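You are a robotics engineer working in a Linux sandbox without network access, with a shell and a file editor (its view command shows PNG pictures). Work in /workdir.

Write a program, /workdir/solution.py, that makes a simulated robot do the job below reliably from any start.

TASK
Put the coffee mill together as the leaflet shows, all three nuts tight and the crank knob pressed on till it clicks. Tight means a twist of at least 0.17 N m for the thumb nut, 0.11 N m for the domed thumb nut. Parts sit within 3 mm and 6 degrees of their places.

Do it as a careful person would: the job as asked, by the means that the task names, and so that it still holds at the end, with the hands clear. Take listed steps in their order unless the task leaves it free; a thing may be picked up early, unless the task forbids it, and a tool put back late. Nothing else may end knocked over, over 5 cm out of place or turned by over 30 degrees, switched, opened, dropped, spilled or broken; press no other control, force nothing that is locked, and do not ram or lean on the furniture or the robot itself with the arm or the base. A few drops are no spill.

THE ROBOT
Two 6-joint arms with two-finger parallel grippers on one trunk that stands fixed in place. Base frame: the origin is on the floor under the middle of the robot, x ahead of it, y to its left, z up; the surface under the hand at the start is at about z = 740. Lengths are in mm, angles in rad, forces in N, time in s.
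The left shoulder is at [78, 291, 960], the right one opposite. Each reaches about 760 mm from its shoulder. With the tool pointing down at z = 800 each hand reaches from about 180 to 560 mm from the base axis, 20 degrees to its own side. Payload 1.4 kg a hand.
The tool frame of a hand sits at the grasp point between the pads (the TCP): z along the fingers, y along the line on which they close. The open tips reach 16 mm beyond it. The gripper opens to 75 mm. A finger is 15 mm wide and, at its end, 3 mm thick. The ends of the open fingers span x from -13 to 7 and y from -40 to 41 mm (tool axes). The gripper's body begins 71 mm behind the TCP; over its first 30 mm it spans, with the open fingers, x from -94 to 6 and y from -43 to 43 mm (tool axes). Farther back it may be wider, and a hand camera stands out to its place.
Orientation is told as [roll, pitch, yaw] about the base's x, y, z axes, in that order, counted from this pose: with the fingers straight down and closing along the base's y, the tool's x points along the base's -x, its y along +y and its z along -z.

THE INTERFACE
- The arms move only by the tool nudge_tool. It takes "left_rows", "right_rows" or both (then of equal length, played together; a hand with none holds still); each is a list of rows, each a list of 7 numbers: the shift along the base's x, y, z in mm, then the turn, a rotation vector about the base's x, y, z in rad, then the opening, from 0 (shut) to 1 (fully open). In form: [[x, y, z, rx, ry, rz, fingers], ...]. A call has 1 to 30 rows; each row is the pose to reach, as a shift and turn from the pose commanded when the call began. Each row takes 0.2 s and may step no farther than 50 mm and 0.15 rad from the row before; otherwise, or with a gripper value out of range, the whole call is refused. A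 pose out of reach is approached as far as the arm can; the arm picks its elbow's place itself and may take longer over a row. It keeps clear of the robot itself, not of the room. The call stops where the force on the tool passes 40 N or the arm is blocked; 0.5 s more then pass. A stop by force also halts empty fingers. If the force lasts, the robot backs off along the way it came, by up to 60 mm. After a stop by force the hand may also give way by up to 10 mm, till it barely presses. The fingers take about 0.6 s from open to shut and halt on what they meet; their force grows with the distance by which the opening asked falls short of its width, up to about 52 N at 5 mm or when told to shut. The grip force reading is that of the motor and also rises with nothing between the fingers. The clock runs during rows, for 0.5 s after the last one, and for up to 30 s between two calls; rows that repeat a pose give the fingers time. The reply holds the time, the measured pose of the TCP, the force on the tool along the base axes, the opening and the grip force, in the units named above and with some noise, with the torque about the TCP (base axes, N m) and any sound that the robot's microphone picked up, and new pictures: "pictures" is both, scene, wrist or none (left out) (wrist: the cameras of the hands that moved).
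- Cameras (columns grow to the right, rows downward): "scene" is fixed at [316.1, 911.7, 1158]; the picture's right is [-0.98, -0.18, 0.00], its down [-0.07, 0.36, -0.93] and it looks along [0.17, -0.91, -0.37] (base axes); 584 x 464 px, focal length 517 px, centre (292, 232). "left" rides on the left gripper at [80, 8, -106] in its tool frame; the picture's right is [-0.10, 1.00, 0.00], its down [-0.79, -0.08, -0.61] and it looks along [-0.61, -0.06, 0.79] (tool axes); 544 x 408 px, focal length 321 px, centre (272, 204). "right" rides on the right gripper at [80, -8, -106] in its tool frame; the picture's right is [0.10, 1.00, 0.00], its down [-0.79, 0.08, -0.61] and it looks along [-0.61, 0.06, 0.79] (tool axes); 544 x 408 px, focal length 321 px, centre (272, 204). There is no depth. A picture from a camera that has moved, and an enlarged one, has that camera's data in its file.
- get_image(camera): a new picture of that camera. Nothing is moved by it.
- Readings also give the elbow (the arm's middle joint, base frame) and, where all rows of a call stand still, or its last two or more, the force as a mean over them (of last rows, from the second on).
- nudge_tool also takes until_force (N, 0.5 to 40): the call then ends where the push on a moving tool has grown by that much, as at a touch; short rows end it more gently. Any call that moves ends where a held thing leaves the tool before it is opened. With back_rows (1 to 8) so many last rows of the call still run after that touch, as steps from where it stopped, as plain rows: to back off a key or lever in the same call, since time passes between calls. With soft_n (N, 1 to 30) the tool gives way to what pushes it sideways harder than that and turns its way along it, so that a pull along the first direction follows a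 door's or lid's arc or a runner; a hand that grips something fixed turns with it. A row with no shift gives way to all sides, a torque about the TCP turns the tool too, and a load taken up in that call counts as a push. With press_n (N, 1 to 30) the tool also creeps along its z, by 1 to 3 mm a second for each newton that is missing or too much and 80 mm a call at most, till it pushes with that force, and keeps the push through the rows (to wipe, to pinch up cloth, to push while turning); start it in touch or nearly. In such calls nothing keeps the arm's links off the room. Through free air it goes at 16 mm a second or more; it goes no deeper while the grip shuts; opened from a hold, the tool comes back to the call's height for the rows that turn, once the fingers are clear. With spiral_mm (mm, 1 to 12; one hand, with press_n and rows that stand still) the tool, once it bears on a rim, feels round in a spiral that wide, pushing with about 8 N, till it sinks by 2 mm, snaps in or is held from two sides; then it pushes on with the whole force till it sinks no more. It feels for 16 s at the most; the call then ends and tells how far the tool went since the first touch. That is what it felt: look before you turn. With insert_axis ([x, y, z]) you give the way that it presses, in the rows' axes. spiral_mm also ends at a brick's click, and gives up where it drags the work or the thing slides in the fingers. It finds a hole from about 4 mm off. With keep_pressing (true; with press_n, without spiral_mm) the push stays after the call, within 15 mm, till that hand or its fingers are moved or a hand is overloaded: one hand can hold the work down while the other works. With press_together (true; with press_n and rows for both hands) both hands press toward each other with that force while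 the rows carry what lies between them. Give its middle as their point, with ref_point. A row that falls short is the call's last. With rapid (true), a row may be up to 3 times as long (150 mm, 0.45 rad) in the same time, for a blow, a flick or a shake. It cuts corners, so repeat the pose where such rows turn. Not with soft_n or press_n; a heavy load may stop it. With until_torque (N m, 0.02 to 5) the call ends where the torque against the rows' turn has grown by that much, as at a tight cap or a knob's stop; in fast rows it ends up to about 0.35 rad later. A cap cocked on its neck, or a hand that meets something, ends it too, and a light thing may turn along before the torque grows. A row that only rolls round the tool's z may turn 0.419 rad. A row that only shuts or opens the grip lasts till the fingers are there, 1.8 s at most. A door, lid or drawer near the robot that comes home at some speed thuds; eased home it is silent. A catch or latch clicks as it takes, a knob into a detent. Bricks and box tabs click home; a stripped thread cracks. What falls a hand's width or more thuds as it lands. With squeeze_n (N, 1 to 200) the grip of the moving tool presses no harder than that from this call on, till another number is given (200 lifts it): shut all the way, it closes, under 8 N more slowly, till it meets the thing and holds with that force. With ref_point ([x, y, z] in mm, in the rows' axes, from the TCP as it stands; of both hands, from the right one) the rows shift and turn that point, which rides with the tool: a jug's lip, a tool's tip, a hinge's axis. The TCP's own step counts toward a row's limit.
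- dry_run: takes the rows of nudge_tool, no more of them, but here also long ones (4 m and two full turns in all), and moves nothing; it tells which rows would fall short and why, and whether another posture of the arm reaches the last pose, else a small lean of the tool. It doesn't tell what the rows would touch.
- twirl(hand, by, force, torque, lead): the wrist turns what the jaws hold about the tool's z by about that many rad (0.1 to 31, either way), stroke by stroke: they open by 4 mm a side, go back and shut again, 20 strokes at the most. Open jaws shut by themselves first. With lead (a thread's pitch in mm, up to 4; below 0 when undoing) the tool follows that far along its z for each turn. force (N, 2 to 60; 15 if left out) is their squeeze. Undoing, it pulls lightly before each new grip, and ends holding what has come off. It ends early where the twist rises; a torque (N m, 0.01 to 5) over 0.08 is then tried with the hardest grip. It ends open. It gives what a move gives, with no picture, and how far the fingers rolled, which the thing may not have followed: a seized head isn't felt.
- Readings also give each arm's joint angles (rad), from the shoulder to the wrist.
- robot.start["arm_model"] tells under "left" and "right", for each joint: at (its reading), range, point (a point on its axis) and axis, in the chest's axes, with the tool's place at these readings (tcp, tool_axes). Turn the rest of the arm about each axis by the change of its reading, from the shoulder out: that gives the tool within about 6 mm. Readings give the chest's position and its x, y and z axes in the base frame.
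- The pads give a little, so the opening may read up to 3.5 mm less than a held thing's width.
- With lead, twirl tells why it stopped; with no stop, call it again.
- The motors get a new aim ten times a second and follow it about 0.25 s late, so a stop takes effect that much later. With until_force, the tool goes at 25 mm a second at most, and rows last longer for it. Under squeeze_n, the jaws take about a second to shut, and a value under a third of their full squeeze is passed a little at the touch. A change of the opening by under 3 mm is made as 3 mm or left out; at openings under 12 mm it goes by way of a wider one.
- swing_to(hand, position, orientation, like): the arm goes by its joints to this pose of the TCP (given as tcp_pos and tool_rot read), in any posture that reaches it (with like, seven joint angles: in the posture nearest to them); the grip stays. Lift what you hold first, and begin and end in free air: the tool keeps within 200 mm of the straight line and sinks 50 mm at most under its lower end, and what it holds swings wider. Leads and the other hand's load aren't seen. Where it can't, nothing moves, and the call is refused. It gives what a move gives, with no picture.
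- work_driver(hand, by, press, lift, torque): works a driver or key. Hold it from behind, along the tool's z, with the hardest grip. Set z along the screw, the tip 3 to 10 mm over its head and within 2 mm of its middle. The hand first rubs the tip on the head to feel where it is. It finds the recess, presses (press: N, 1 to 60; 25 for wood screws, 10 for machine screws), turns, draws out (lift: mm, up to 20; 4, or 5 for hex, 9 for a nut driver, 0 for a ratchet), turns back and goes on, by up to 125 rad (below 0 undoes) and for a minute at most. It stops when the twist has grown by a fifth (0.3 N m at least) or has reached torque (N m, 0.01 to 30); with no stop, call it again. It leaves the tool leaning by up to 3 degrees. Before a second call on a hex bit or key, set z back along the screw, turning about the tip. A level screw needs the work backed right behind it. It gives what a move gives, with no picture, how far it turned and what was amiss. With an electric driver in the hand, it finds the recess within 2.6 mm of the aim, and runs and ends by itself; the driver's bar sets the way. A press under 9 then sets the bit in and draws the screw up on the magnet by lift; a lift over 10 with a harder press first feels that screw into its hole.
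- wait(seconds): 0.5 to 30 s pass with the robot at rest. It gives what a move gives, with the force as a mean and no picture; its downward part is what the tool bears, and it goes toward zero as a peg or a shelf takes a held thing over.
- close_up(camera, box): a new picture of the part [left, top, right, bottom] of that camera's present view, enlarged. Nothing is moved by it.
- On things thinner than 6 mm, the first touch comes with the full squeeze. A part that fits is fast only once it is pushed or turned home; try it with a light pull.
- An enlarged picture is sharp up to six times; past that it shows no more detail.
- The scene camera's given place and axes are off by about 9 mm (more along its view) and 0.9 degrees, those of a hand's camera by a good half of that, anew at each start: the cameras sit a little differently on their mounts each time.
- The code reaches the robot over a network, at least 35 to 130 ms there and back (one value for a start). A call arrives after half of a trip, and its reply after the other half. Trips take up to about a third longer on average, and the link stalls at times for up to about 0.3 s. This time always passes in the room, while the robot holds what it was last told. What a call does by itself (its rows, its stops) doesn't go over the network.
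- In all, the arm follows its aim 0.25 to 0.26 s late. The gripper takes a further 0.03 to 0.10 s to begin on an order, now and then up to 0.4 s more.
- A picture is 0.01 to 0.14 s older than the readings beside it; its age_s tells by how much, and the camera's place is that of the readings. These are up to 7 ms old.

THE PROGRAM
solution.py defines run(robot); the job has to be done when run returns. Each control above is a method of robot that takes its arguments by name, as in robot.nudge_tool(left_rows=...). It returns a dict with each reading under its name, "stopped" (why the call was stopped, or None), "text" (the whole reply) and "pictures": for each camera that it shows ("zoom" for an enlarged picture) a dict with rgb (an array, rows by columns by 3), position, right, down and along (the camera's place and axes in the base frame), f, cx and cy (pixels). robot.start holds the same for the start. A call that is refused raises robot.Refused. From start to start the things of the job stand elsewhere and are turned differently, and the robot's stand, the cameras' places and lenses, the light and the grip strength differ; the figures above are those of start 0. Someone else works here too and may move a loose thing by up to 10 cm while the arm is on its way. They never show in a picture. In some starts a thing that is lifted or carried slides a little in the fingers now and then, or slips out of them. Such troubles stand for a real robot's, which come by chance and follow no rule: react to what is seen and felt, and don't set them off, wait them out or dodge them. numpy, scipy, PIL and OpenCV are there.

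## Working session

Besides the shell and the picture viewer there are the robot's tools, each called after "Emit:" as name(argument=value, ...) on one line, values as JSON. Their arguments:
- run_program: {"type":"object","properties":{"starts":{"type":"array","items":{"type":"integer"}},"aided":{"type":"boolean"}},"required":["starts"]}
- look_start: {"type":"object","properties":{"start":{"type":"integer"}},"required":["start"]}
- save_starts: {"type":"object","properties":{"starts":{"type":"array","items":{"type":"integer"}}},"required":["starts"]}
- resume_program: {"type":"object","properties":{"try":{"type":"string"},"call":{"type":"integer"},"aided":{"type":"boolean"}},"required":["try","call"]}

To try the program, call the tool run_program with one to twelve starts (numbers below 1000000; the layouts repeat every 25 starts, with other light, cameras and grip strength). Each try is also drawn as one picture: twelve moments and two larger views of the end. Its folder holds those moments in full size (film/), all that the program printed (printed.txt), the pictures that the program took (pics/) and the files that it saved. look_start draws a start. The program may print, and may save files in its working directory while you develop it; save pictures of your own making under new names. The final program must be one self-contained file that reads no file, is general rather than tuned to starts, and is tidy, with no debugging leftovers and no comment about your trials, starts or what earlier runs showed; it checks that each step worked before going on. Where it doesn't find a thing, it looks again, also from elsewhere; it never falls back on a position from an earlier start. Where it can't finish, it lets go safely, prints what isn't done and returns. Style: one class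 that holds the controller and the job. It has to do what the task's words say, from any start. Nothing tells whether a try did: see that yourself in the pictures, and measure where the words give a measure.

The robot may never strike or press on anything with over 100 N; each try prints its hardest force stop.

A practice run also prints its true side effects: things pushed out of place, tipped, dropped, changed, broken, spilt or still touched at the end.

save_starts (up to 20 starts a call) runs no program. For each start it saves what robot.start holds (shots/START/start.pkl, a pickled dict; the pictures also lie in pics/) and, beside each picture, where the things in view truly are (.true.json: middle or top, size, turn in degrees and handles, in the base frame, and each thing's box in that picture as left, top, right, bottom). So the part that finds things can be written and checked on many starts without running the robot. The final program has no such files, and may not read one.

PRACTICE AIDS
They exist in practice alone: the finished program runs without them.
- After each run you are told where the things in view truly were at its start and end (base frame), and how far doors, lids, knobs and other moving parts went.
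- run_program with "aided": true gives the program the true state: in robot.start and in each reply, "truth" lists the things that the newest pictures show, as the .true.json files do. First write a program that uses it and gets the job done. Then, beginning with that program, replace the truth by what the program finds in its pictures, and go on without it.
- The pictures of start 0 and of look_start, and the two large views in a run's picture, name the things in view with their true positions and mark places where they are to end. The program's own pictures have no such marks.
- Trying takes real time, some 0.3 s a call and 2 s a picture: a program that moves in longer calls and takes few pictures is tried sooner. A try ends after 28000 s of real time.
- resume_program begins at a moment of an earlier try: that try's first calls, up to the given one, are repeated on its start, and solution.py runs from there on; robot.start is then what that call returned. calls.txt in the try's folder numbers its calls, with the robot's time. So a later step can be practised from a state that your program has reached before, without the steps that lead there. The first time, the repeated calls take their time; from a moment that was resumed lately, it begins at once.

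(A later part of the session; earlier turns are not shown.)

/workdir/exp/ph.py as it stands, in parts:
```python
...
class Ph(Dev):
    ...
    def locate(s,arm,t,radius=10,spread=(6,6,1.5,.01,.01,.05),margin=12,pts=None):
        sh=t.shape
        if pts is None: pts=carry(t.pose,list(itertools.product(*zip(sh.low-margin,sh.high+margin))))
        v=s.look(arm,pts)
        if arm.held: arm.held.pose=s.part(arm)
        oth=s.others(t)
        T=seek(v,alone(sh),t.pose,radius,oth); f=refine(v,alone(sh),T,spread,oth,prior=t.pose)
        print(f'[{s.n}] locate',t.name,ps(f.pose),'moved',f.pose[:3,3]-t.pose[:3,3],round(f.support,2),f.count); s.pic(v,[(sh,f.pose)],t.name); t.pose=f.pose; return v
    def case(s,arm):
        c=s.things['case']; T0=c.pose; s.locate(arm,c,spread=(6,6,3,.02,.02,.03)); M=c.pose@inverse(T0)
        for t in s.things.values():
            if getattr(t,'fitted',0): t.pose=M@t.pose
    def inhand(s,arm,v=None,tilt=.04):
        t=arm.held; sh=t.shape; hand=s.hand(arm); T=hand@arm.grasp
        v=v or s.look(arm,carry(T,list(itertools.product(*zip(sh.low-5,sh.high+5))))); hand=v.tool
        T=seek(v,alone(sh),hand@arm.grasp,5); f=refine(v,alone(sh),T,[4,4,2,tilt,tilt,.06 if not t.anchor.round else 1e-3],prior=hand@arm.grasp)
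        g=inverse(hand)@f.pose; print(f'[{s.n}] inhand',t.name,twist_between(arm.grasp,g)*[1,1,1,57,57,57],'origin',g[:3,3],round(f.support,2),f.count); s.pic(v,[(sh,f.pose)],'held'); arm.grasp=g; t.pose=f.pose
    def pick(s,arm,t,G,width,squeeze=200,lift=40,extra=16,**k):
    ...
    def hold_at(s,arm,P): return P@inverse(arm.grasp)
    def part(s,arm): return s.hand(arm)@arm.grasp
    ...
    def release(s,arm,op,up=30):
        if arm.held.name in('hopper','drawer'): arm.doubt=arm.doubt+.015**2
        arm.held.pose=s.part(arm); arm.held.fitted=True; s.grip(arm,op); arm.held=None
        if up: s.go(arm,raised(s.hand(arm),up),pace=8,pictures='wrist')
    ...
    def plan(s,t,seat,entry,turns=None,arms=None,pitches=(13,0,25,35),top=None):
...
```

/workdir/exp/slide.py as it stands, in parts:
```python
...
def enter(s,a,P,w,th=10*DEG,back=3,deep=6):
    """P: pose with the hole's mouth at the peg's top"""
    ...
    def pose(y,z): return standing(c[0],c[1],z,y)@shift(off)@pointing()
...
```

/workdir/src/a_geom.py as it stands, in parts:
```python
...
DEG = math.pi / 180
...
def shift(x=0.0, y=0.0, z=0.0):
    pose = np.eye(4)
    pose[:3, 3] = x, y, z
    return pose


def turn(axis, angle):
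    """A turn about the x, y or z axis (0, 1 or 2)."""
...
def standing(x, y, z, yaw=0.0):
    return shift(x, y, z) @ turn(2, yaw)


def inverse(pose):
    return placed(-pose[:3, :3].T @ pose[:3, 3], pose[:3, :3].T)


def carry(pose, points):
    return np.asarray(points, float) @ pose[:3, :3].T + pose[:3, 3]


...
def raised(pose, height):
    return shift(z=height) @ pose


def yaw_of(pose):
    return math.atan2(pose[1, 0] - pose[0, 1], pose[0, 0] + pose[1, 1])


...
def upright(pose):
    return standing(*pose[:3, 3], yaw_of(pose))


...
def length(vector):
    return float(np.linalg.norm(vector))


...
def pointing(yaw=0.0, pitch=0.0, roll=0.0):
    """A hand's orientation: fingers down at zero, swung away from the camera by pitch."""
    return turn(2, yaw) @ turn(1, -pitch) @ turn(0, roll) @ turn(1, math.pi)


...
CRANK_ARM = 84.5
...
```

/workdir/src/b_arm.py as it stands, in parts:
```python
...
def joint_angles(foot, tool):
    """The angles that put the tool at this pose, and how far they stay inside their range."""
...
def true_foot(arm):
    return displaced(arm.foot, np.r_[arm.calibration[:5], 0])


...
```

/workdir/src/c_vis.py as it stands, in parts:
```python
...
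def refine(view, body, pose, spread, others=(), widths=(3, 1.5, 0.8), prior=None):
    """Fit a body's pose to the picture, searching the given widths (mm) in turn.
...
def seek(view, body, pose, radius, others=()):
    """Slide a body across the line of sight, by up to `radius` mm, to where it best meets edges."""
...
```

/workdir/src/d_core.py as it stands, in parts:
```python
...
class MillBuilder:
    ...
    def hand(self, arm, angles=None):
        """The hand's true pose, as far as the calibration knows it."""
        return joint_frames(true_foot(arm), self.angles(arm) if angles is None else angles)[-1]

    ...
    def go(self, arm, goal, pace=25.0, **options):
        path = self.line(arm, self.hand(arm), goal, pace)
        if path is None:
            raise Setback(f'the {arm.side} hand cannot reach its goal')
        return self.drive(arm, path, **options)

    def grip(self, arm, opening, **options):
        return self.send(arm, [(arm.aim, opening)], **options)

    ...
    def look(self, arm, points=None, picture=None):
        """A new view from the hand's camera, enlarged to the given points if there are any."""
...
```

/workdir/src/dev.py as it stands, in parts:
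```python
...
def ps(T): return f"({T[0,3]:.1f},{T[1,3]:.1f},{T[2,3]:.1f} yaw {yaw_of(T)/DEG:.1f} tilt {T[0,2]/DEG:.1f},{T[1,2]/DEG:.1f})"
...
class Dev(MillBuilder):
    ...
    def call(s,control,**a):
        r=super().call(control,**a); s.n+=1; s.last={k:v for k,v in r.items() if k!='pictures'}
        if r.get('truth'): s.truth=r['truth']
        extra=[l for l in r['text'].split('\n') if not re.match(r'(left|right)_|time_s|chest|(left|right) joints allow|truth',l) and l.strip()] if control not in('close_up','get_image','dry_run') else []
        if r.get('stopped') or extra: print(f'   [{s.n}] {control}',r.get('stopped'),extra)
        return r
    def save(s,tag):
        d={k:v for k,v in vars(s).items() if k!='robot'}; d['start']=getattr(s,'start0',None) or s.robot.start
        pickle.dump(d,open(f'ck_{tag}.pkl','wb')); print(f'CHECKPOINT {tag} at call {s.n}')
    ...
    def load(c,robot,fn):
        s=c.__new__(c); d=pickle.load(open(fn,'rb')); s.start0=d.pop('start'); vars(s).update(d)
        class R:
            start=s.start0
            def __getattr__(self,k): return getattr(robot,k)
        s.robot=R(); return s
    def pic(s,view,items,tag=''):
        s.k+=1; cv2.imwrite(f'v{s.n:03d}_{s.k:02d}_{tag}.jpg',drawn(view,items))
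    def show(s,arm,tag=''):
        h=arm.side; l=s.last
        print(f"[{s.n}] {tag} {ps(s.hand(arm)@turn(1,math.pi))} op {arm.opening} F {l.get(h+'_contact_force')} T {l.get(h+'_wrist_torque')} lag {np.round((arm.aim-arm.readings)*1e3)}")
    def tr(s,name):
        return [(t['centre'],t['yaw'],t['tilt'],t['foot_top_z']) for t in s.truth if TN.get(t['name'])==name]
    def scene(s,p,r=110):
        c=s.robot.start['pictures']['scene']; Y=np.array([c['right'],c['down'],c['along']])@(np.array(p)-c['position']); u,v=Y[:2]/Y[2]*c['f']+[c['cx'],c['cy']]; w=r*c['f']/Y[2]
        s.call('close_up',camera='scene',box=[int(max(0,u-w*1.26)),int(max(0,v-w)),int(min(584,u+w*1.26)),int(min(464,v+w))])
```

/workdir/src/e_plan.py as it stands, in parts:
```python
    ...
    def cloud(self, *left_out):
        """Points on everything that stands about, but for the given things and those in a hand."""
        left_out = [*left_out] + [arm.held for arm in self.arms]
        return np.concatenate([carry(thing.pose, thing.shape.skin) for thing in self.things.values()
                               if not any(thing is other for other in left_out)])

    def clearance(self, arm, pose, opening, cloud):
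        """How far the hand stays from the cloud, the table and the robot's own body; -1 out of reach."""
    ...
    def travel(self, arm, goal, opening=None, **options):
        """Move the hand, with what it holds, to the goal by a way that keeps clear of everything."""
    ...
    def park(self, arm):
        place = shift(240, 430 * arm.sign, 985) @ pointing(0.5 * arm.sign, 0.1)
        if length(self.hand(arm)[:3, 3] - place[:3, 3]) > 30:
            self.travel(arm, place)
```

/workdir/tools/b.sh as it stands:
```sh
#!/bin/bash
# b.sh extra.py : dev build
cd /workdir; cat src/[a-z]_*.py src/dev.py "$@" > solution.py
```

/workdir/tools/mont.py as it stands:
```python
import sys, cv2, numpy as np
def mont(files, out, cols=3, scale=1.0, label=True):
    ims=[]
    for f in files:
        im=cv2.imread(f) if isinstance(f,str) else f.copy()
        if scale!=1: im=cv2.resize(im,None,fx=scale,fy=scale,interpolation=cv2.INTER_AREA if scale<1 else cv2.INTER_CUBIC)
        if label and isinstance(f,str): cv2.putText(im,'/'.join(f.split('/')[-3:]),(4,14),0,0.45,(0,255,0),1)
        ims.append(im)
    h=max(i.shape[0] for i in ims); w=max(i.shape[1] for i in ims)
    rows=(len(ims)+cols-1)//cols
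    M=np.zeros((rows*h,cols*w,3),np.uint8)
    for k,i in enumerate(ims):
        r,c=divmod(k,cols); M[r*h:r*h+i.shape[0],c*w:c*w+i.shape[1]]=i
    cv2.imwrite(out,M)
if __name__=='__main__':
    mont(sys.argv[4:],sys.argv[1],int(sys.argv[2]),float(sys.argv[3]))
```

```bash
cd /workdir
cat > exp/p18.py <<'EOF'
def run(robot):
    s=Ph.load(robot,'/workdir/runs/034_start15/ck_tight.pkl'); L,R=s.arms; T=s.things; case=T['case']; cr=T['crank']; t=T['knob']
    s.call('get_image',camera='left'); print(s.tr('crank'))
    cr.pose=standing(*T['spindle'].pose[:2,3],905,-102*DEG)@turn(1,4*DEG)
    s.park(R); a=L
    seat=inverse(case.pose)@standing(*carry(cr.pose,(CRANK_ARM,0,6)),yaw_of(case.pose))
    a,Gp,seat=s.plan(t,seat,0,arms=[L],top=40); s.pick(a,t,Gp,31); yaw=yaw_of(case.pose@seat)
    pin=lambda: carry(cr.pose,(CRANK_ARM,0,21))
    s.travel(a,s.hold_at(a,standing(*pin()+(0,0,25),yaw))); s.save('knobover')
    for k in range(4):
        s.inhand(a); s.locate(a,cr,radius=8,spread=(3,3,2,.01,.02,.08),pts=carry(cr.pose,list(itertools.product((-15,110),(-25,25),(0,30))))); print(s.tr('crank'),s.tr('knob'),pin())
        P=standing(*pin(),yaw); u=cr.pose[:2,0]/length(cr.pose[:2,0])
        if k==0:
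            s.go(a,s.hold_at(a,raised(P,4)),pace=4); s.go(a,s.hold_at(a,raised(P,-7)),pace=3,touching=True,pictures='wrist'); s.show(a); print('  pin',s.part(a)[:3,3]-pin(),s.tr('crank'),s.tr('knob'))
            if s.part(a)[2,3]<pin()[2]-4: break
        elif enter(s,a,P,u*(-1)**k): break
        s.go(a,s.hold_at(a,raised(P,25)),pace=5)
    s.save('knobon')
    for d in range(10,60,5):
        r=s.go(a,s.hold_at(a,raised(P,-d)),pace=3,touching=True,rest=2,pictures='wrist'); s.show(a,f'press {d}'); print('   ',s.part(a)[:3,3]-P[:3,3],s.tr('crank'),s.tr('knob'),s.tr('case'))
        if 'click' in r['text'] or r['stopped']: break
    s.go(a,s.hand(a),touching=True); s.release(a,47,0); s.go(a,raised(s.hand(a),40),pace=8,pictures='both')
    print('FREE',*[(n,s.tr(n)) for n in ('knob','dome','crank','washer','wheel','spindle','lid','case')],sep='\n')
    s.save('knob')
    s.scene(case.pose[:3,3]+(0,0,150),100)
EOF
tools/b.sh exp/ph.py exp/slide.py exp/p18.py
```

```text
(no output)
```

Emit:
resume_program(try="034_start15", call=278, aided=true)

```text
start 15: the program ran to its end; ended at 522 s after 28 calls; force stops 0; side effects: none; picture: runs/035_start15/film.png
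truly, at the start (base frame, mm): coffee mill case middle [403.0, 215.0, 794.0], turned -95.0 degrees; mill drawer middle [371.0, 45.0, 763.0], turned 80.0 degrees; grinding ring middle [530.0, 189.0, 752.0], turned 108.0 degrees; spindle middle [540.0, -4.0, 813.0], turned -69.0 degrees; hopper middle [543.0, 479.0, 760.0], turned -166.0 degrees; hopper lid middle [304.0, 375.0, 751.0], turned -161.0 degrees; bush middle [563.0, 85.0, 745.0], turned 85.0 degrees; setting wheel middle [254.0, 221.0, 744.0], turned -103.0 degrees; crank middle [233.0, 494.0, 750.0], turned 94.0 degrees; washer middle [492.0, -23.0, 774.0], turned -69.0 degrees; thumb nut middle [572.0, 265.0, 752.0], turned 134.0 degrees; thumb nut middle [287.0, 130.0, 752.0], turned 139.0 degrees; domed thumb nut middle [227.0, 63.0, 751.0], turned -16.0 degrees; crank knob middle [478.0, 75.0, 757.0], turned -169.0 degrees; bamboo peg middle [315.0, -105.0, 790.0], turned -90.0 degrees; bamboo peg middle [315.0, -149.0, 790.0], turned -90.0 degrees
truly, at the end (base frame, mm): coffee mill case middle [403.0, 216.0, 794.0], turned -95.0 degrees; mill drawer middle [308.0, 22.0, 763.0], turned 79.0 degrees; hopper middle [404.0, 215.0, 850.0], turned 85.0 degrees; hopper lid middle [404.0, 213.0, 875.0], turned 175.0 degrees; bush middle [404.0, 213.0, 892.0], turned 90.0 degrees; setting wheel middle [404.0, 212.0, 901.0], turned -21.0 degrees; crank middle [406.0, 170.0, 910.0], turned -87.0 degrees; washer middle [404.0, 211.0, 916.0], turned -161.0 degrees; thumb nut middle [572.0, 265.0, 752.0], turned 134.0 degrees; thumb nut middle [287.0, 130.0, 752.0], turned 139.0 degrees; domed thumb nut middle [404.0, 211.0, 930.0], turned 37.0 degrees; crank knob middle [408.0, 125.0, 918.0], turned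 166.0 degrees; bamboo rail middle [265.0, -355.0, 751.0], turned -90.0 degrees; bamboo rail middle [323.0, -355.0, 751.0], turned -90.0 degrees; spindle block middle [516.0, -12.0, 756.0], turned -68.0 degrees; bamboo peg middle [399.0, -105.0, 790.0], turned -90.0 degrees
3.0, 216.0, 794.0], -95.0, 0, [740.0, 848.0])]
[297] press 30 (380.5,129.2,932.1 yaw -34.1 tilt -11.3,5.6) op 28.4 F [2.1, -2.1, 10.3] T [0.39, 0.04, -0.06] lag [  9.  23.  38. -27. -20.   6.]
    [  4.02  -0.99 -20.65] [([397.0, 172.0, 909.0], -98.0, 9, [891.0, 927.0])] [([391.0, 128.0, 917.0], 161.0, 3, [899.0, 935.0])] [([403.0, 216.0, 794.0], -95.0, 0, [740.0, 848.0])]
[298] press 35 (382.0,128.4,930.9 yaw -34.2 tilt -11.9,5.9) op 28.4 F [2.7, -3.2, 11.2] T [0.39, 0.06, 0.1] lag [  7.  30.  44. -28. -20.  -5.]
    [  5.93  -1.95 -21.87] [([398.0, 172.0, 909.0], -97.0, 9, [890.0, 927.0])] [([393.0, 128.0, 916.0], 161.0, 4, [898.0, 934.0])] [([403.0, 216.0, 794.0], -95.0, 0, [740.0, 848.0])]
[299] press 40 (385.3,127.6,929.5 yaw -34.1 tilt -12.9,6.2) op 28.4 F [1.5, -2.1, 11.4] T [0.37, 0.05, 0.01] lag [  8.  37.  48. -22. -25.   6.]
    [  9.7   -2.93 -23.23] [([399.0, 171.0, 908.0], -95.0, 10, [889.0, 928.0])] [([396.0, 127.0, 915.0], 161.0, 4, [897.0, 933.0])] [([403.0, 216.0, 794.0], -95.0, 0, [740.0, 848.0])]
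[300] press 45 (388.8,126.0,927.7 yaw -34.1 tilt -14.1,6.7) op 28.4 F [2.2, -3.0, 13.7] T [0.37, 0.08, 0.02] lag [  7.  46.  46.  -6. -27.   6.]
    [ 13.93  -4.83 -25.05] [([402.0, 170.0, 908.0], -92.0, 11, [887.0, 928.0])] [([400.0, 126.0, 914.0], 161.0, 6, [895.0, 932.0])] [([403.0, 216.0, 794.0], -95.0, 0, [740.0, 848.0])]
[301] press 50 (393.0,125.1,926.2 yaw -34.0 tilt -15.3,7.0) op 28.4 F [0.5, -1.5, 14.4] T [0.31, 0.1, 0.06] lag [  5.  54.  49.   6. -31.   7.]
    [ 18.85  -5.92 -26.43] [([404.0, 170.0, 907.0], -89.0, 12, [886.0, 928.0])] [([405.0, 125.0, 913.0], 162.0, 6, [894.0, 932.0])] [([403.0, 216.0, 794.0], -95.0, 0, [740.0, 848.0])]
[302] press 55 (395.6,124.7,925.0 yaw -33.9 tilt -15.8,7.0) op 28.4 F [0.5, 3.2, 13.7] T [0.2, 0.1, 0.0] lag [ -9.  57.  59.   2. -37.   6.]
    [ 21.68  -6.3  -27.68] [([405.0, 170.0, 907.0], -88.0, 12, [886.0, 928.0])] [([408.0, 125.0, 911.0], 162.0, 7, [892.0, 931.0])] [([403.0, 216.0, 794.0], -95.0, 0, [740.0, 848.0])]
FREE
('knob', [([408.0, 125.0, 918.0], 166.0, 7, [898.0, 937.0])])
('dome', [([404.0, 211.0, 930.0], 37.0, 3, [918.0, 942.0])])
('crank', [([406.0, 170.0, 910.0], -87.0, 7, [893.0, 927.0])])
('washer', [([404.0, 211.0, 916.0], -161.0, 7, [913.0, 919.0])])
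('wheel', [([404.0, 212.0, 901.0], -21.0, 7, [894.0, 908.0])])
('spindle', [])
('lid', [([404.0, 213.0, 875.0], 175.0, 0, [864.0, 886.0])])
('case', [([403.0, 216.0, 794.0], -95.0, 0, [740.0, 848.0])])
CHECKPOINT knob at call 305
```

```bash
cd /workdir; grep -v '^$' runs/035_start15/printed.txt | cut -c1-260 | tail -70
```

```text
[([394.0, 173.0, 912.0], -102.0, 4, [897.0, 926.0])]
plan knob (np.float64(13.58477969635641), 'left', 13, 255)
[282] locate knob (468.6,76.5,741.1 yaw -169.1 tilt -0.5,0.2) moved [-2.77  0.24  1.11] 0.89 93
   at grasp [-0.28 -0.04  1.1  -0.09  0.14 -0.02]
[285] gripped (466.7,76.4,772.8 yaw -4.0 tilt -12.8,1.0) op 28.4 F [3.1, -1.4, 4.4] T [0.05, 0.1, -0.07] lag [ -7.  19.  13. -10.  12.   5.]
[287] inhand knob [ 2.01 -0.67 -0.3   1.59 -1.05 -0.36] origin [ 7.31 -0.4  31.  ] 0.89 149
CHECKPOINT knobover at call 288
[289] inhand knob [-0.04 -0.02  0.15 -0.32 -0.2   0.06] origin [ 7.27 -0.41 31.15] 0.84 147
[290] locate crank (394.6,214.6,905.5 yaw -102.3 tilt -0.3,-3.9) moved [-0.64  0.46  0.47] 0.77 303
[([394.0, 173.0, 912.0], -102.0, 4, [897.0, 926.0])] [([388.0, 129.0, 961.0], 161.0, 1, [944.0, 978.0])] [376.52 130.77 920.76]
[292]  (377.0,131.2,947.2 yaw -34.1 tilt -10.5,5.6) op 28.4 F [-1.3, 1.1, 4.0] T [0.02, 0.07, -0.02] lag [ -9.  21.  10. -10.  12.   9.]
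  pin [ 0.08  0.98 -5.51] [([394.0, 173.0, 911.0], -101.0, 6, [894.0, 927.0])] [([387.0, 130.0, 932.0], 161.0, 1, [915.0, 949.0])]
CHECKPOINT knobon at call 292
[293] press 10 (377.6,130.8,943.1 yaw -34.1 tilt -10.5,5.6) op 28.4 F [-0.6, 0.3, 3.9] T [-0.02, 0.07, -0.04] lag [-9. 18. 10. -7. 12.  9.]
    [ 0.71  0.67 -9.61] [([395.0, 173.0, 911.0], -100.0, 5, [896.0, 926.0])] [([388.0, 129.0, 928.0], 161.0, 1, [910.0, 945.0])] [([403.0, 216.0, 794.0], -95.0, 0, [740.0, 848.0])]
[294] press 15 (377.0,131.1,937.9 yaw -34.1 tilt -10.3,5.5) op 28.4 F [-0.1, 1.4, 2.9] T [0.0, 0.05, -0.06] lag [ -9.  17.  10. -10.  11.   8.]
    [ -0.07   0.98 -14.86] [([395.0, 173.0, 911.0], -101.0, 5, [896.0, 926.0])] [([387.0, 129.0, 922.0], 161.0, 1, [905.0, 939.0])] [([403.0, 216.0, 794.0], -95.0, 0, [740.0, 848.0])]
[295] press 20 (377.7,130.4,934.8 yaw -34.2 tilt -10.6,5.5) op 28.4 F [1.0, 0.1, 5.2] T [0.14, 0.09, -0.08] lag [ -7.  18.  16. -13.   7.   8.]
    [  0.87   0.32 -17.91] [([395.0, 172.0, 910.0], -100.0, 7, [893.0, 927.0])] [([388.0, 129.0, 919.0], 161.0, 1, [902.0, 936.0])] [([403.0, 216.0, 794.0], -95.0, 0, [740.0, 848.0])]
[296] press 25 (378.5,129.7,933.4 yaw -34.2 tilt -10.9,5.6) op 28.4 F [2.7, 0.5, 6.8] T [0.28, 0.08, -0.01] lag [ -5.  21.  26. -20. -16.   8.]
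    [  1.83  -0.49 -19.37] [([396.0, 172.0, 909.0], -99.0, 8, [892.0, 927.0])] [([389.0, 129.0, 918.0], 161.0, 2, [901.0, 936.0])] [([403.0, 216.0, 794.0], -95.0, 0, [740.0, 848.0])]
[297] press 30 (380.5,129.2,932.1 yaw -34.1 tilt -11.3,5.6) op 28.4 F [2.1, -2.1, 10.3] T [0.39, 0.04, -0.06] lag [  9.  23.  38. -27. -20.   6.]
    [  4.02  -0.99 -20.65] [([397.0, 172.0, 909.0], -98.0, 9, [891.0, 927.0])] [([391.0, 128.0, 917.0], 161.0, 3, [899.0, 935.0])] [([403.0, 216.0, 794.0], -95.0, 0, [740.0, 848.0])]
[298] press 35 (382.0,128.4,930.9 yaw -34.2 tilt -11.9,5.9) op 28.4 F [2.7, -3.2, 11.2] T [0.39, 0.06, 0.1] lag [  7.  30.  44. -28. -20.  -5.]
    [  5.93  -1.95 -21.87] [([398.0, 172.0, 909.0], -97.0, 9, [890.0, 927.0])] [([393.0, 128.0, 916.0], 161.0, 4, [898.0, 934.0])] [([403.0, 216.0, 794.0], -95.0, 0, [740.0, 848.0])]
[299] press 40 (385.3,127.6,929.5 yaw -34.1 tilt -12.9,6.2) op 28.4 F [1.5, -2.1, 11.4] T [0.37, 0.05, 0.01] lag [  8.  37.  48. -22. -25.   6.]
    [  9.7   -2.93 -23.23] [([399.0, 171.0, 908.0], -95.0, 10, [889.0, 928.0])] [([396.0, 127.0, 915.0], 161.0, 4, [897.0, 933.0])] [([403.0, 216.0, 794.0], -95.0, 0, [740.0, 848.0])]
[300] press 45 (388.8,126.0,927.7 yaw -34.1 tilt -14.1,6.7) op 28.4 F [2.2, -3.0, 13.7] T [0.37, 0.08, 0.02] lag [  7.  46.  46.  -6. -27.   6.]
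    [ 13.93  -4.83 -25.05] [([402.0, 170.0, 908.0], -92.0, 11, [887.0, 928.0])] [([400.0, 126.0, 914.0], 161.0, 6, [895.0, 932.0])] [([403.0, 216.0, 794.0], -95.0, 0, [740.0, 848.0])]
[301] press 50 (393.0,125.1,926.2 yaw -34.0 tilt -15.3,7.0) op 28.4 F [0.5, -1.5, 14.4] T [0.31, 0.1, 0.06] lag [  5.  54.  49.   6. -31.   7.]
    [ 18.85  -5.92 -26.43] [([404.0, 170.0, 907.0], -89.0, 12, [886.0, 928.0])] [([405.0, 125.0, 913.0], 162.0, 6, [894.0, 932.0])] [([403.0, 216.0, 794.0], -95.0, 0, [740.0, 848.0])]
[302] press 55 (395.6,124.7,925.0 yaw -33.9 tilt -15.8,7.0) op 28.4 F [0.5, 3.2, 13.7] T [0.2, 0.1, 0.0] lag [ -9.  57.  59.   2. -37.   6.]
    [ 21.68  -6.3  -27.68] [([405.0, 170.0, 907.0], -88.0, 12, [886.0, 928.0])] [([408.0, 125.0, 911.0], 162.0, 7, [892.0, 931.0])] [([403.0, 216.0, 794.0], -95.0, 0, [740.0, 848.0])]
FREE
('knob', [([408.0, 125.0, 918.0], 166.0, 7, [898.0, 937.0])])
('dome', [([404.0, 211.0, 930.0], 37.0, 3, [918.0, 942.0])])
('crank', [([406.0, 170.0, 910.0], -87.0, 7, [893.0, 927.0])])
('washer', [([404.0, 211.0, 916.0], -161.0, 7, [913.0, 919.0])])
('wheel', [([404.0, 212.0, 901.0], -21.0, 7, [894.0, 908.0])])
('spindle', [])
('lid', [([404.0, 213.0, 875.0], 175.0, 0, [864.0, 886.0])])
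('case', [([403.0, 216.0, 794.0], -95.0, 0, [740.0, 848.0])])
CHECKPOINT knob at call 305
```

View /workdir/runs/035_start15/film.png

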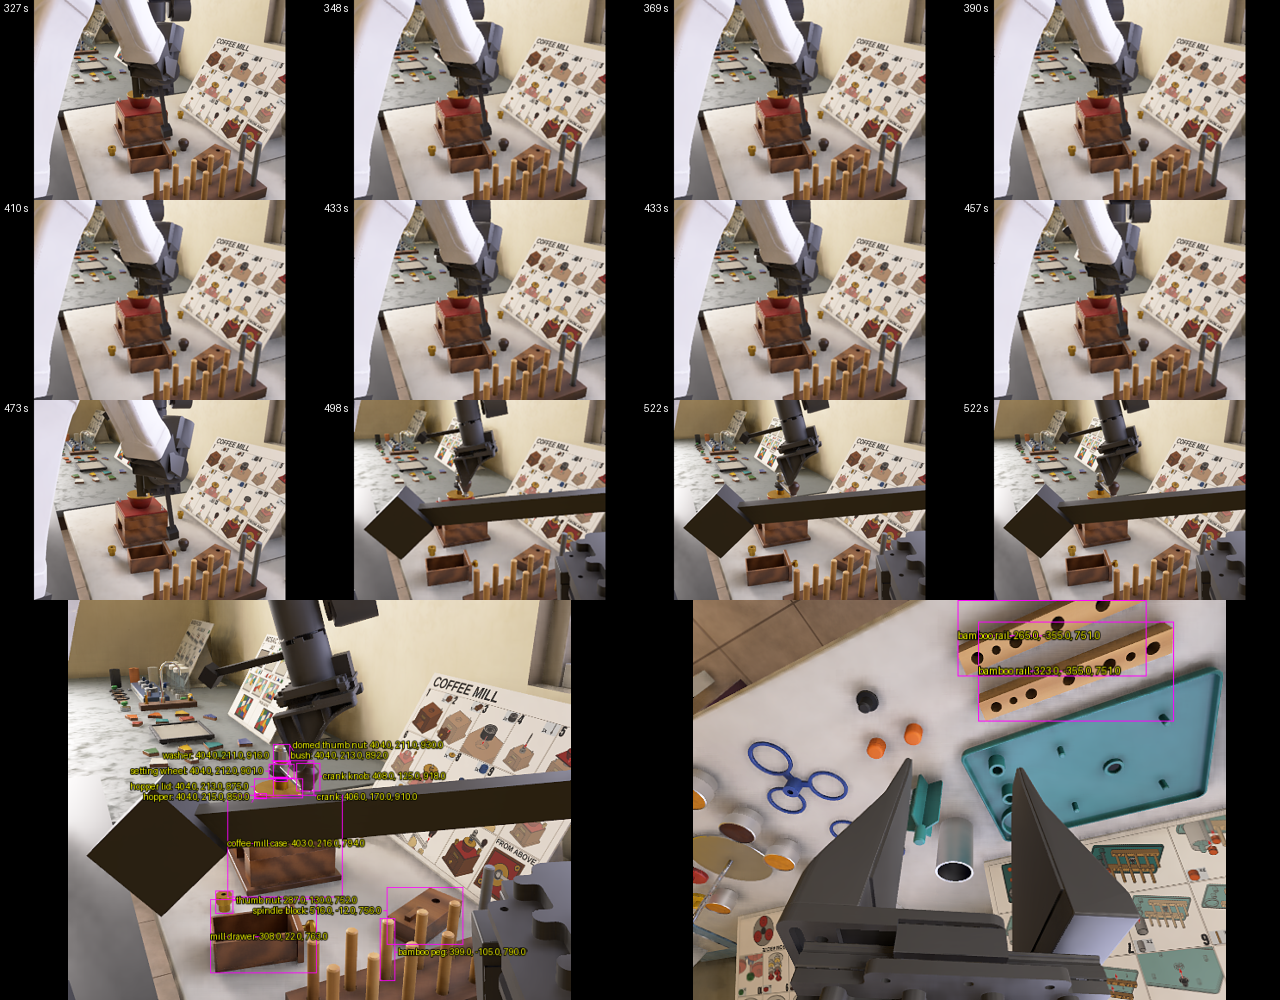

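```bash
cd /workdir; grep -hiE "sound|micro|thud|click|crack" runs/*/printed.txt | cut -c1-200 | sort | uniq -c | head; ls runs/035_start15/pics | tail -8; cat runs/035_start15/pics/$(ls runs/035_start15/pics | grep zoom.json | tail -1)
```

```text
356_left.json
356_left.png
359_left.json
359_left.png
359_scene.json
359_scene.png
360_zoom.json
360_zoom.png
{"position": [124.3, -509.4, 1149.6], "right": [0.9095, -0.4157, 0.0], "down": [-0.151, -0.3303, -0.9317], "along": [0.3873, 0.8474, -0.3632], "f": 1883.8, "cx": 426.5, "cy": 325.1, "age_s": 0.111}
```

```bash
cd /workdir; python3 tools/mont.py viz/m.png 2 1.2 runs/035_start15/pics/360_zoom.png runs/035_start15/pics/359_left.png runs/035_start15/pics/356_left.png runs/035_start15/v290*; ls runs/035_start15
```

```text
calls.txt
ck_knob.pkl
ck_knobon.pkl
ck_knobover.pkl
film
film.png
pics
printed.txt
solution.py
v282_45_knob.jpg
v287_46_held.jpg
v289_47_held.jpg
v290_48_crank.jpg
```

View /workdir/viz/m.png

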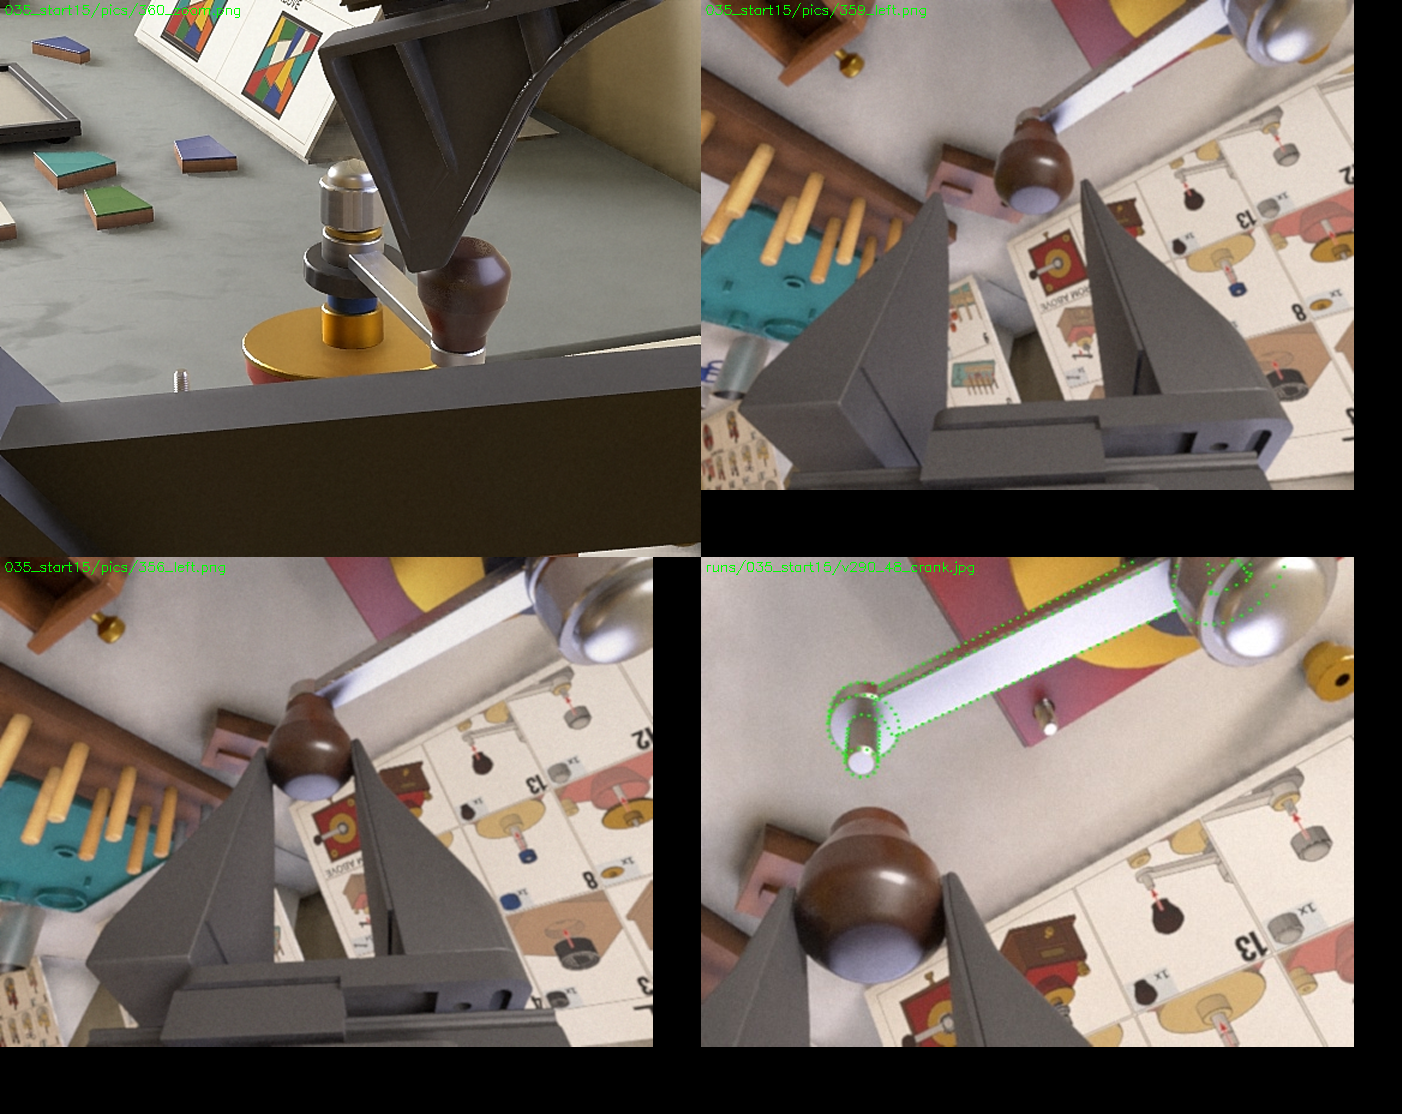

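```bash
cd /workdir; grep -v '^$' runs/029_start15/printed.txt | cut -c1-200 | tail -62
cat > exp/p19.py <<'EOF'
def run(robot):
    s=Ph.load(robot,'/workdir/runs/034_start15/ck_tight.pkl'); L,R=s.arms; T=s.things; case=T['case']; cr=T['crank']; t=T['knob']
    s.call('get_image',camera='left'); print(s.tr('crank'))
    cr.pose=standing(*T['spindle'].pose[:2,3],905,-102*DEG)@turn(1,4*DEG)
    M=s.hand(R); s.go(R,M@shift(z=-150),pace=20); a=L
    seat=inverse(case.pose)@standing(*carry(cr.pose,(CRANK_ARM,0,6)),yaw_of(case.pose))
    a,Gp,seat=s.plan(t,seat,0,arms=[L],top=40); s.pick(a,t,Gp,31); yaw=yaw_of(case.pose@seat)
    pin=lambda: carry(cr.pose,(CRANK_ARM,0,21))
    s.travel(a,s.hold_at(a,standing(*pin()+(0,0,25),yaw)))
    for k in range(4):
        s.inhand(a); s.locate(a,cr,radius=8,spread=(3,3,2,.01,.02,.08),pts=carry(cr.pose,list(itertools.product((-15,110),(-25,25),(0,30))))); print(s.tr('crank'),s.tr('knob'),pin())
        P=standing(*pin(),yaw); u=cr.pose[:2,0]/length(cr.pose[:2,0])
        if k==0:
            s.go(a,s.hold_at(a,raised(P,4)),pace=4); s.go(a,s.hold_at(a,raised(P,-7)),pace=3,touching=True); s.show(a)
            if s.part(a)[2,3]<pin()[2]-4: break
        elif enter(s,a,P,u*(-1)**k): break
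        s.go(a,s.hold_at(a,raised(P,25)),pace=5)
    s.go(a,s.hold_at(a,raised(P,-14)),pace=3,touching=True)
    s.release(a,47,0); s.go(a,raised(s.hand(a),40),pace=8,pictures='wrist')
    ALL=lambda tag: print(tag,*[(n,s.tr(n)) for n in ('knob','dome','crank','lid')],sep='\n   ')
    ALL('on'); s.go(a,shift(-60,80,30)@s.hand(a))
    def side(p,y,r): return upright(cr.pose)@shift(CRANK_ARM+1,0,14)@turn(2,math.pi+y)@pointing(0,p)@turn(2,r)@shift(-1,0,-12)
    cl=s.cloud(cr,t); best=[]
    for p in (84,90):
        for y in (-45,-30,-15,0,15,30):
            for r in (-90,90):
                H=side(p*DEG,y*DEG,r*DEG); room=min(joint_angles(true_foot(R),H@shift(z=-d))[1] for d in (0,50)); c=s.clearance(R,H,70,cl); print(p,y,r,round(room,2),round(c,1),end=' | ')
                best.append((min(room,.25)+.002*p-.002*abs(y)-(c<10),p,y,r))
    _,p,y,r=max(best); print(p,y,r); Hc=side(p*DEG,y*DEG,r*DEG)
    s.travel(R,Hc@shift(z=-50),opening=70); s.save('side')
    v=s.look(R); body=[(T[n].shape,inverse(case.pose)@T[n].pose) for n in ('case','hopper','lid','wheel','crank','knob','dome')]
    f=refine(v,body,seek(v,body,case.pose,40),[15,15,15,.05,.05,.05],(),(8,5,3,2,1)); print(ps(f.pose),f.support); s.pic(v,[(sh,f.pose@l) for sh,l in body],'right')
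    M=f.pose@inverse(case.pose); Hc=M@Hc
    s.go(R,Hc@shift(z=-30),pace=8); s.go(R,Hc,pace=5,pictures='both'); ALL('around')
    for sq in (15,25,35,200):
        r=s.grip(R,0,squeeze_n=sq,pictures='wrist'); s.show(R,f'pinch {sq}'); print(r['right_grasp_force'],[k for k in r if not k.startswith(('left','right'))]); ALL('pinched')
        if 'click' in r['text']: break
    print(r['text'][:900])
    s.grip(R,70); s.go(R,Hc@shift(z=-50),pace=8,pictures='both'); ALL('free')
    s.scene(case.pose[:3,3]+(0,0,150),100)
    s.grip(R,70); s.go(R,raised(Hc,0),pace=8); s.go(R,raised(Hc,22),pace=4,pictures='wrist'); ALL('lifted'); s.go(R,Hc,pace=3);  s.go(R,Hc@shift(z=-50),pace=8,pictures='both'); ALL('free')
EOF
tools/b.sh exp/ph.py exp/slide.py exp/p19.py
```

```text
   sq 9.8 [([355.0, 271.0, 846.0], -62.0, 0, [834.0, 858.0])] [([402.0, 215.0, 794.0], -95.0, 0, [740.0, 848.0])] 287.2
[166] stroke 21 6.2 (343.6,272.6,860.9 yaw 10.6 tilt 0.8,-0.3) op 21.2 F [-6.6, 0.9, -1.1] T [0.06, 0.0, 0.18] lag [ -9.   6.  -8.  -3. -10. -31.]
   sq 8.2 [([355.0, 271.0, 846.0], -122.0, 0, [834.0, 858.0])] [([402.0, 215.0, 794.0], -95.0, 0, [740.0, 848.0])] 294.5
[170] stroke 22 6.5 (341.0,272.1,861.3 yaw 10.6 tilt 1.0,0.1) op 21.2 F [-6.8, 0.0, -0.5] T [0.06, 0.04, 0.12] lag [-10.  12. -15.  -7.  -4. -30.]
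   sq 6.4 [([355.0, 271.0, 846.0], -122.0, 0, [834.0, 858.0])] [([402.0, 215.0, 794.0], -95.0, 0, [740.0, 848.0])] 301.7
[174] stroke 23 6.8 (341.4,272.4,861.4 yaw 10.6 tilt 1.2,0.2) op 21.2 F [-5.3, 0.4, 0.6] T [0.07, 0.07, 0.14] lag [-12.   8.  -9. -12.  -2. -28.]
   sq 8.9 [([355.0, 271.0, 846.0], -123.0, 0, [834.0, 858.0])] [([402.0, 215.0, 794.0], -94.0, 0, [740.0, 848.0])] 309.0
[178] stroke 24 7.1 (342.0,272.3,861.6 yaw 10.5 tilt 1.0,-0.0) op 21.2 F [-5.1, 1.3, -0.2] T [0.1, 0.04, 0.16] lag [ -9.  10.  -9. -11.  -6. -28.]
   sq 6.6 [([355.0, 271.0, 846.0], -123.0, 0, [834.0, 858.0])] [([402.0, 215.0, 794.0], -95.0, 0, [740.0, 848.0])] 316.2
[182] stroke 25 7.4 (339.5,271.9,861.2 yaw 10.7 tilt 1.6,0.0) op 21.2 F [-7.4, 0.8, 0.3] T [0.09, 0.05, 0.14] lag [ -9.   8. -10. -18.  -4. -33.]
   sq 7.6 [([355.0, 271.0, 846.0], -125.0, 0, [834.0, 858.0])] [([403.0, 215.0, 794.0], -95.0, 0, [740.0, 848.0])] 323.5
[186] stroke 26 7.7 (341.0,272.2,861.7 yaw 10.4 tilt 1.3,0.1) op 21.2 F [-7.0, 0.7, 0.2] T [0.03, 0.06, 0.09] lag [-10.  10.  -9. -14.  -4. -26.]
   sq 7.9 [([355.0, 271.0, 846.0], -126.0, 0, [834.0, 858.0])] [([403.0, 215.0, 794.0], -95.0, 0, [740.0, 848.0])] 330.9
[190] stroke 27 8.0 (341.2,272.6,861.9 yaw 10.4 tilt 1.3,-0.0) op 21.2 F [-7.0, 1.5, 0.8] T [0.02, -0.05, 0.08] lag [-10.   9.  -8. -15.  -5. -26.]
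   sq 5.9 [([355.0, 271.0, 846.0], -126.0, 0, [834.0, 858.0])] [([403.0, 215.0, 794.0], -95.0, 0, [740.0, 848.0])] 338.3
[194] stroke 28 8.3 (341.7,272.4,861.3 yaw 10.5 tilt 1.3,0.1) op 21.2 F [-7.6, 1.6, -0.3] T [0.08, -0.08, 0.1] lag [-11.   7.  -7. -13.  -4. -27.]
   sq 7.9 [([355.0, 272.0, 846.0], -126.0, 0, [834.0, 858.0])] [([403.0, 215.0, 794.0], -95.0, 0, [740.0, 848.0])] 345.8
[198] stroke 29 8.6 (341.3,272.5,861.7 yaw 10.5 tilt 1.2,-0.2) op 21.2 F [-7.3, 1.0, 0.5] T [0.05, 0.05, 0.1] lag [ -9.   9.  -8. -14.  -9. -29.]
   sq 7.3 [([355.0, 272.0, 846.0], -126.0, 0, [834.0, 858.0])] [([403.0, 215.0, 794.0], -95.0, 0, [740.0, 848.0])] 353.1
CHECKPOINT rundown at call 200
SQUEEZE 8
[202]  (342.6,274.2,861.4 yaw 113.5 tilt 0.4,-0.1) op 21.6 F [-4.0, -0.6, 0.3] T [-0.05, 0.05, 0.11] lag [  7.   8. -12.   4. -14. -31.]
[203]  (342.7,273.9,861.4 yaw 110.6 tilt 0.3,-0.2) op 21.6 F [-4.4, -1.1, -1.0] T [-0.03, -0.07, 0.12] lag [  8.   9. -14.   6. -14. -31.]
[204]  (342.7,274.6,861.4 yaw 107.9 tilt 0.1,-0.2) op 21.6 F [-5.4, -2.5, 0.1] T [-0.03, 0.05, 0.11] lag [  5.  13. -18.  10. -11. -30.]
[205]  (343.1,274.0,861.6 yaw 105.0 tilt 0.2,-0.2) op 21.4 F [-5.1, -1.6, 0.4] T [0.04, 0.06, 0.07] lag [  7.  11. -15.   7. -13. -33.]
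[206]  (343.0,274.2,861.6 yaw 101.8 tilt 0.2,-0.2) op 21.2 F [-5.4, -1.2, -0.7] T [0.07, -0.03, 0.06] lag [  6.  11. -15.   7. -12. -26.]
[([355.0, 272.0, 846.0], -126.0, 0, [834.0, 858.0])] [([403.0, 215.0, 794.0], -95.0, 0, [740.0, 848.0])] 4.9
SQUEEZE 12
[209]  (343.1,274.0,862.4 yaw 99.5 tilt 0.4,-0.0) op 20.8 F [-5.5, -2.3, -1.0] T [-0.01, 0.03, 0.16] lag [  6.  11. -11.  -0.   8. -36.]
[210]  (343.1,274.2,862.4 yaw 96.7 tilt 0.6,-0.0) op 20.8 F [-6.4, -1.5, -0.4] T [0.1, -0.01, 0.18] lag [  5.   8.  -8.  -4. -10. -36.]
[211]  (343.7,274.1,862.3 yaw 94.2 tilt 0.4,-0.0) op 20.8 F [-6.3, -0.1, 0.2] T [-0.01, 0.08, 0.2] lag [ -9.  11. -12.   1.  -8. -42.]
[212]  (343.7,274.2,862.4 yaw 90.9 tilt 0.3,-0.1) op 21.2 F [-5.5, 0.7, -0.3] T [0.0, 0.04, 0.17] lag [ -9.  11. -12.   2.  -8. -35.]
[213]  (343.7,274.3,862.5 yaw 88.2 tilt 0.5,-0.0) op 21.2 F [-6.3, 0.5, -0.1] T [-0.1, -0.04, 0.16] lag [ -9.   9.  -9.  -2.  -8. -35.]
[([355.0, 271.0, 846.0], -128.0, 0, [834.0, 858.0])] [([403.0, 215.0, 794.0], -95.0, 0, [740.0, 848.0])] 13.8
SQUEEZE 16
[216]  (343.9,274.1,863.9 yaw 84.8 tilt 0.5,-0.0) op 21.2 F [-6.4, 0.3, -0.1] T [0.04, -0.03, 0.14] lag [ -8.  10.  -4.  -7.  -7. -28.]
[217]  (344.0,274.0,863.7 yaw 82.0 tilt 0.3,0.1) op 21.2 F [-6.3, 0.0, 0.8] T [0.02, 0.03, 0.14] lag [-10.  13.  -8.  -3.  -5. -27.]
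[218]  (344.3,274.3,863.6 yaw 79.3 tilt 0.1,0.1) op 21.2 F [-5.2, 1.4, 0.2] T [-0.08, 0.04, 0.11] lag [-11.  14. -11.   1.  13. -29.]
[219]  (344.4,274.7,863.6 yaw 76.1 tilt 0.2,0.1) op 21.2 F [-6.4, 0.5, -0.3] T [-0.07, -0.05, 0.09] lag [-12.  12.  -7.  -2.  12. -21.]
[220]  (344.6,274.7,863.6 yaw 73.4 tilt 0.1,0.0) op 21.0 F [-5.9, 1.0, 0.2] T [-0.05, 0.03, 0.09] lag [-12.  14.  -9.   1.  10. -24.]
[([355.0, 272.0, 846.0], -128.0, 0, [834.0, 858.0])] [([403.0, 215.0, 794.0], -95.0, 0, [740.0, 848.0])] 13.5
SQUEEZE 22
[223]  (344.8,274.1,863.7 yaw 70.6 tilt 0.1,-0.1) op 20.8 F [-5.5, 1.6, -0.1] T [0.02, 0.06, 0.11] lag [ -9.  14.  -9.  -0. -11. -28.]
[224]  (344.5,274.4,863.6 yaw 68.0 tilt -0.0,-0.0) op 20.8 F [-5.3, 1.4, -0.2] T [-0.06, 0.01, 0.15] lag [-11.  18. -14.   4.  -7. -31.]
[225]  (344.5,274.2,863.5 yaw 65.5 tilt 0.2,0.1) op 20.8 F [-6.0, 0.6, -0.5] T [0.04, 0.04, 0.21] lag [-12.  15. -11.  -0.  -5. -37.]
[226]  (344.9,274.5,863.8 yaw 63.0 tilt 0.1,0.1) op 20.8 F [-5.4, 0.1, -0.3] T [-0.02, 0.12, 0.21] lag [-14.  16. -12.   1.  13. -40.]
[227]  (345.0,273.9,863.8 yaw 60.0 tilt 0.4,0.0) op 20.8 F [-6.4, 1.9, -0.5] T [-0.09, 0.01, 0.26] lag [-11.  13.  -7.  -5.   9. -42.]
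[([355.0, 272.0, 846.0], -129.0, 0, [834.0, 858.0])] [([403.0, 215.0, 794.0], -95.0, 0, [740.0, 848.0])] 18.0
SQUEEZE 30
[230]  (344.6,273.1,863.6 yaw 57.3 tilt 0.4,-0.1) op 20.8 F [-6.5, 1.7, -0.2] T [0.05, 0.04, 0.29] lag [ -8.  13.  -8.  -5. -13. -47.]
[231]  (344.6,273.7,863.4 yaw 54.2 tilt 0.5,-0.1) op 20.8 F [-6.9, 0.6, 0.0] T [0.12, 0.01, 0.25] lag [-10.  11.  -6.  -6.  -9. -42.]
[232]  (345.0,274.0,863.4 yaw 51.6 tilt 0.5,-0.0) op 21.0 F [-7.3, 1.2, 0.7] T [0.09, 0.02, 0.23] lag [-12.  10.  -6.  -5.  -7. -43.]
[233]  (344.6,273.6,863.3 yaw 48.5 tilt 0.3,0.1) op 21.0 F [-6.2, 0.3, -0.4] T [0.08, 0.0, 0.18] lag [-12.  14. -11.  -1.  -6. -39.]
[234]  (344.4,272.8,863.5 yaw 45.1 tilt 0.5,0.0) op 20.8 F [-7.5, 1.3, 0.3] T [-0.11, -0.17, 0.18] lag [ -8.  10.  -6.  -6.  10. -33.]
[([355.0, 272.0, 846.0], -131.0, 0, [834.0, 858.0])] [([403.0, 215.0, 794.0], -95.0, 0, [740.0, 848.0])] 28.2
SQUEEZE 200
[237]  (344.3,272.8,863.5 yaw 43.5 tilt 0.4,0.1) op 20.6 F [-7.0, 1.5, -0.4] T [-0.14, -0.12, 0.34] lag [-11.  15. -12.  -3.  10. -53.]
[238]  (344.9,273.3,863.5 yaw 40.8 tilt 0.5,-0.0) op 20.6 F [-7.4, 0.7, 0.1] T [-0.09, -0.11, 0.35] lag [-13.  13.  -8.  -4.   9. -55.]
[239]  (345.9,274.1,863.4 yaw 38.3 tilt 0.5,-0.0) op 20.6 F [-7.7, 0.9, -0.6] T [0.0, -0.08, 0.37] lag [-16.   9.  -4.  -6.  -9. -57.]
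[240]  (345.9,274.2,863.3 yaw 35.6 tilt 0.3,-0.0) op 20.6 F [-7.4, 1.0, 0.3] T [0.06, -0.02, 0.44] lag [-17.  12.  -8.  -1.  -8. -59.]
[241]  (345.6,273.9,863.2 yaw 32.5 tilt 0.2,-0.0) op 20.4 F [-6.2, 1.7, 0.4] T [0.02, 0.05, 0.4] lag [-16.  14. -11.   1.  -8. -56.]
[([357.0, 273.0, 846.0], -139.0, 0, [834.0, 858.0])] [([404.0, 216.0, 794.0], -96.0, 0, [740.0, 848.0])] 58.2
```

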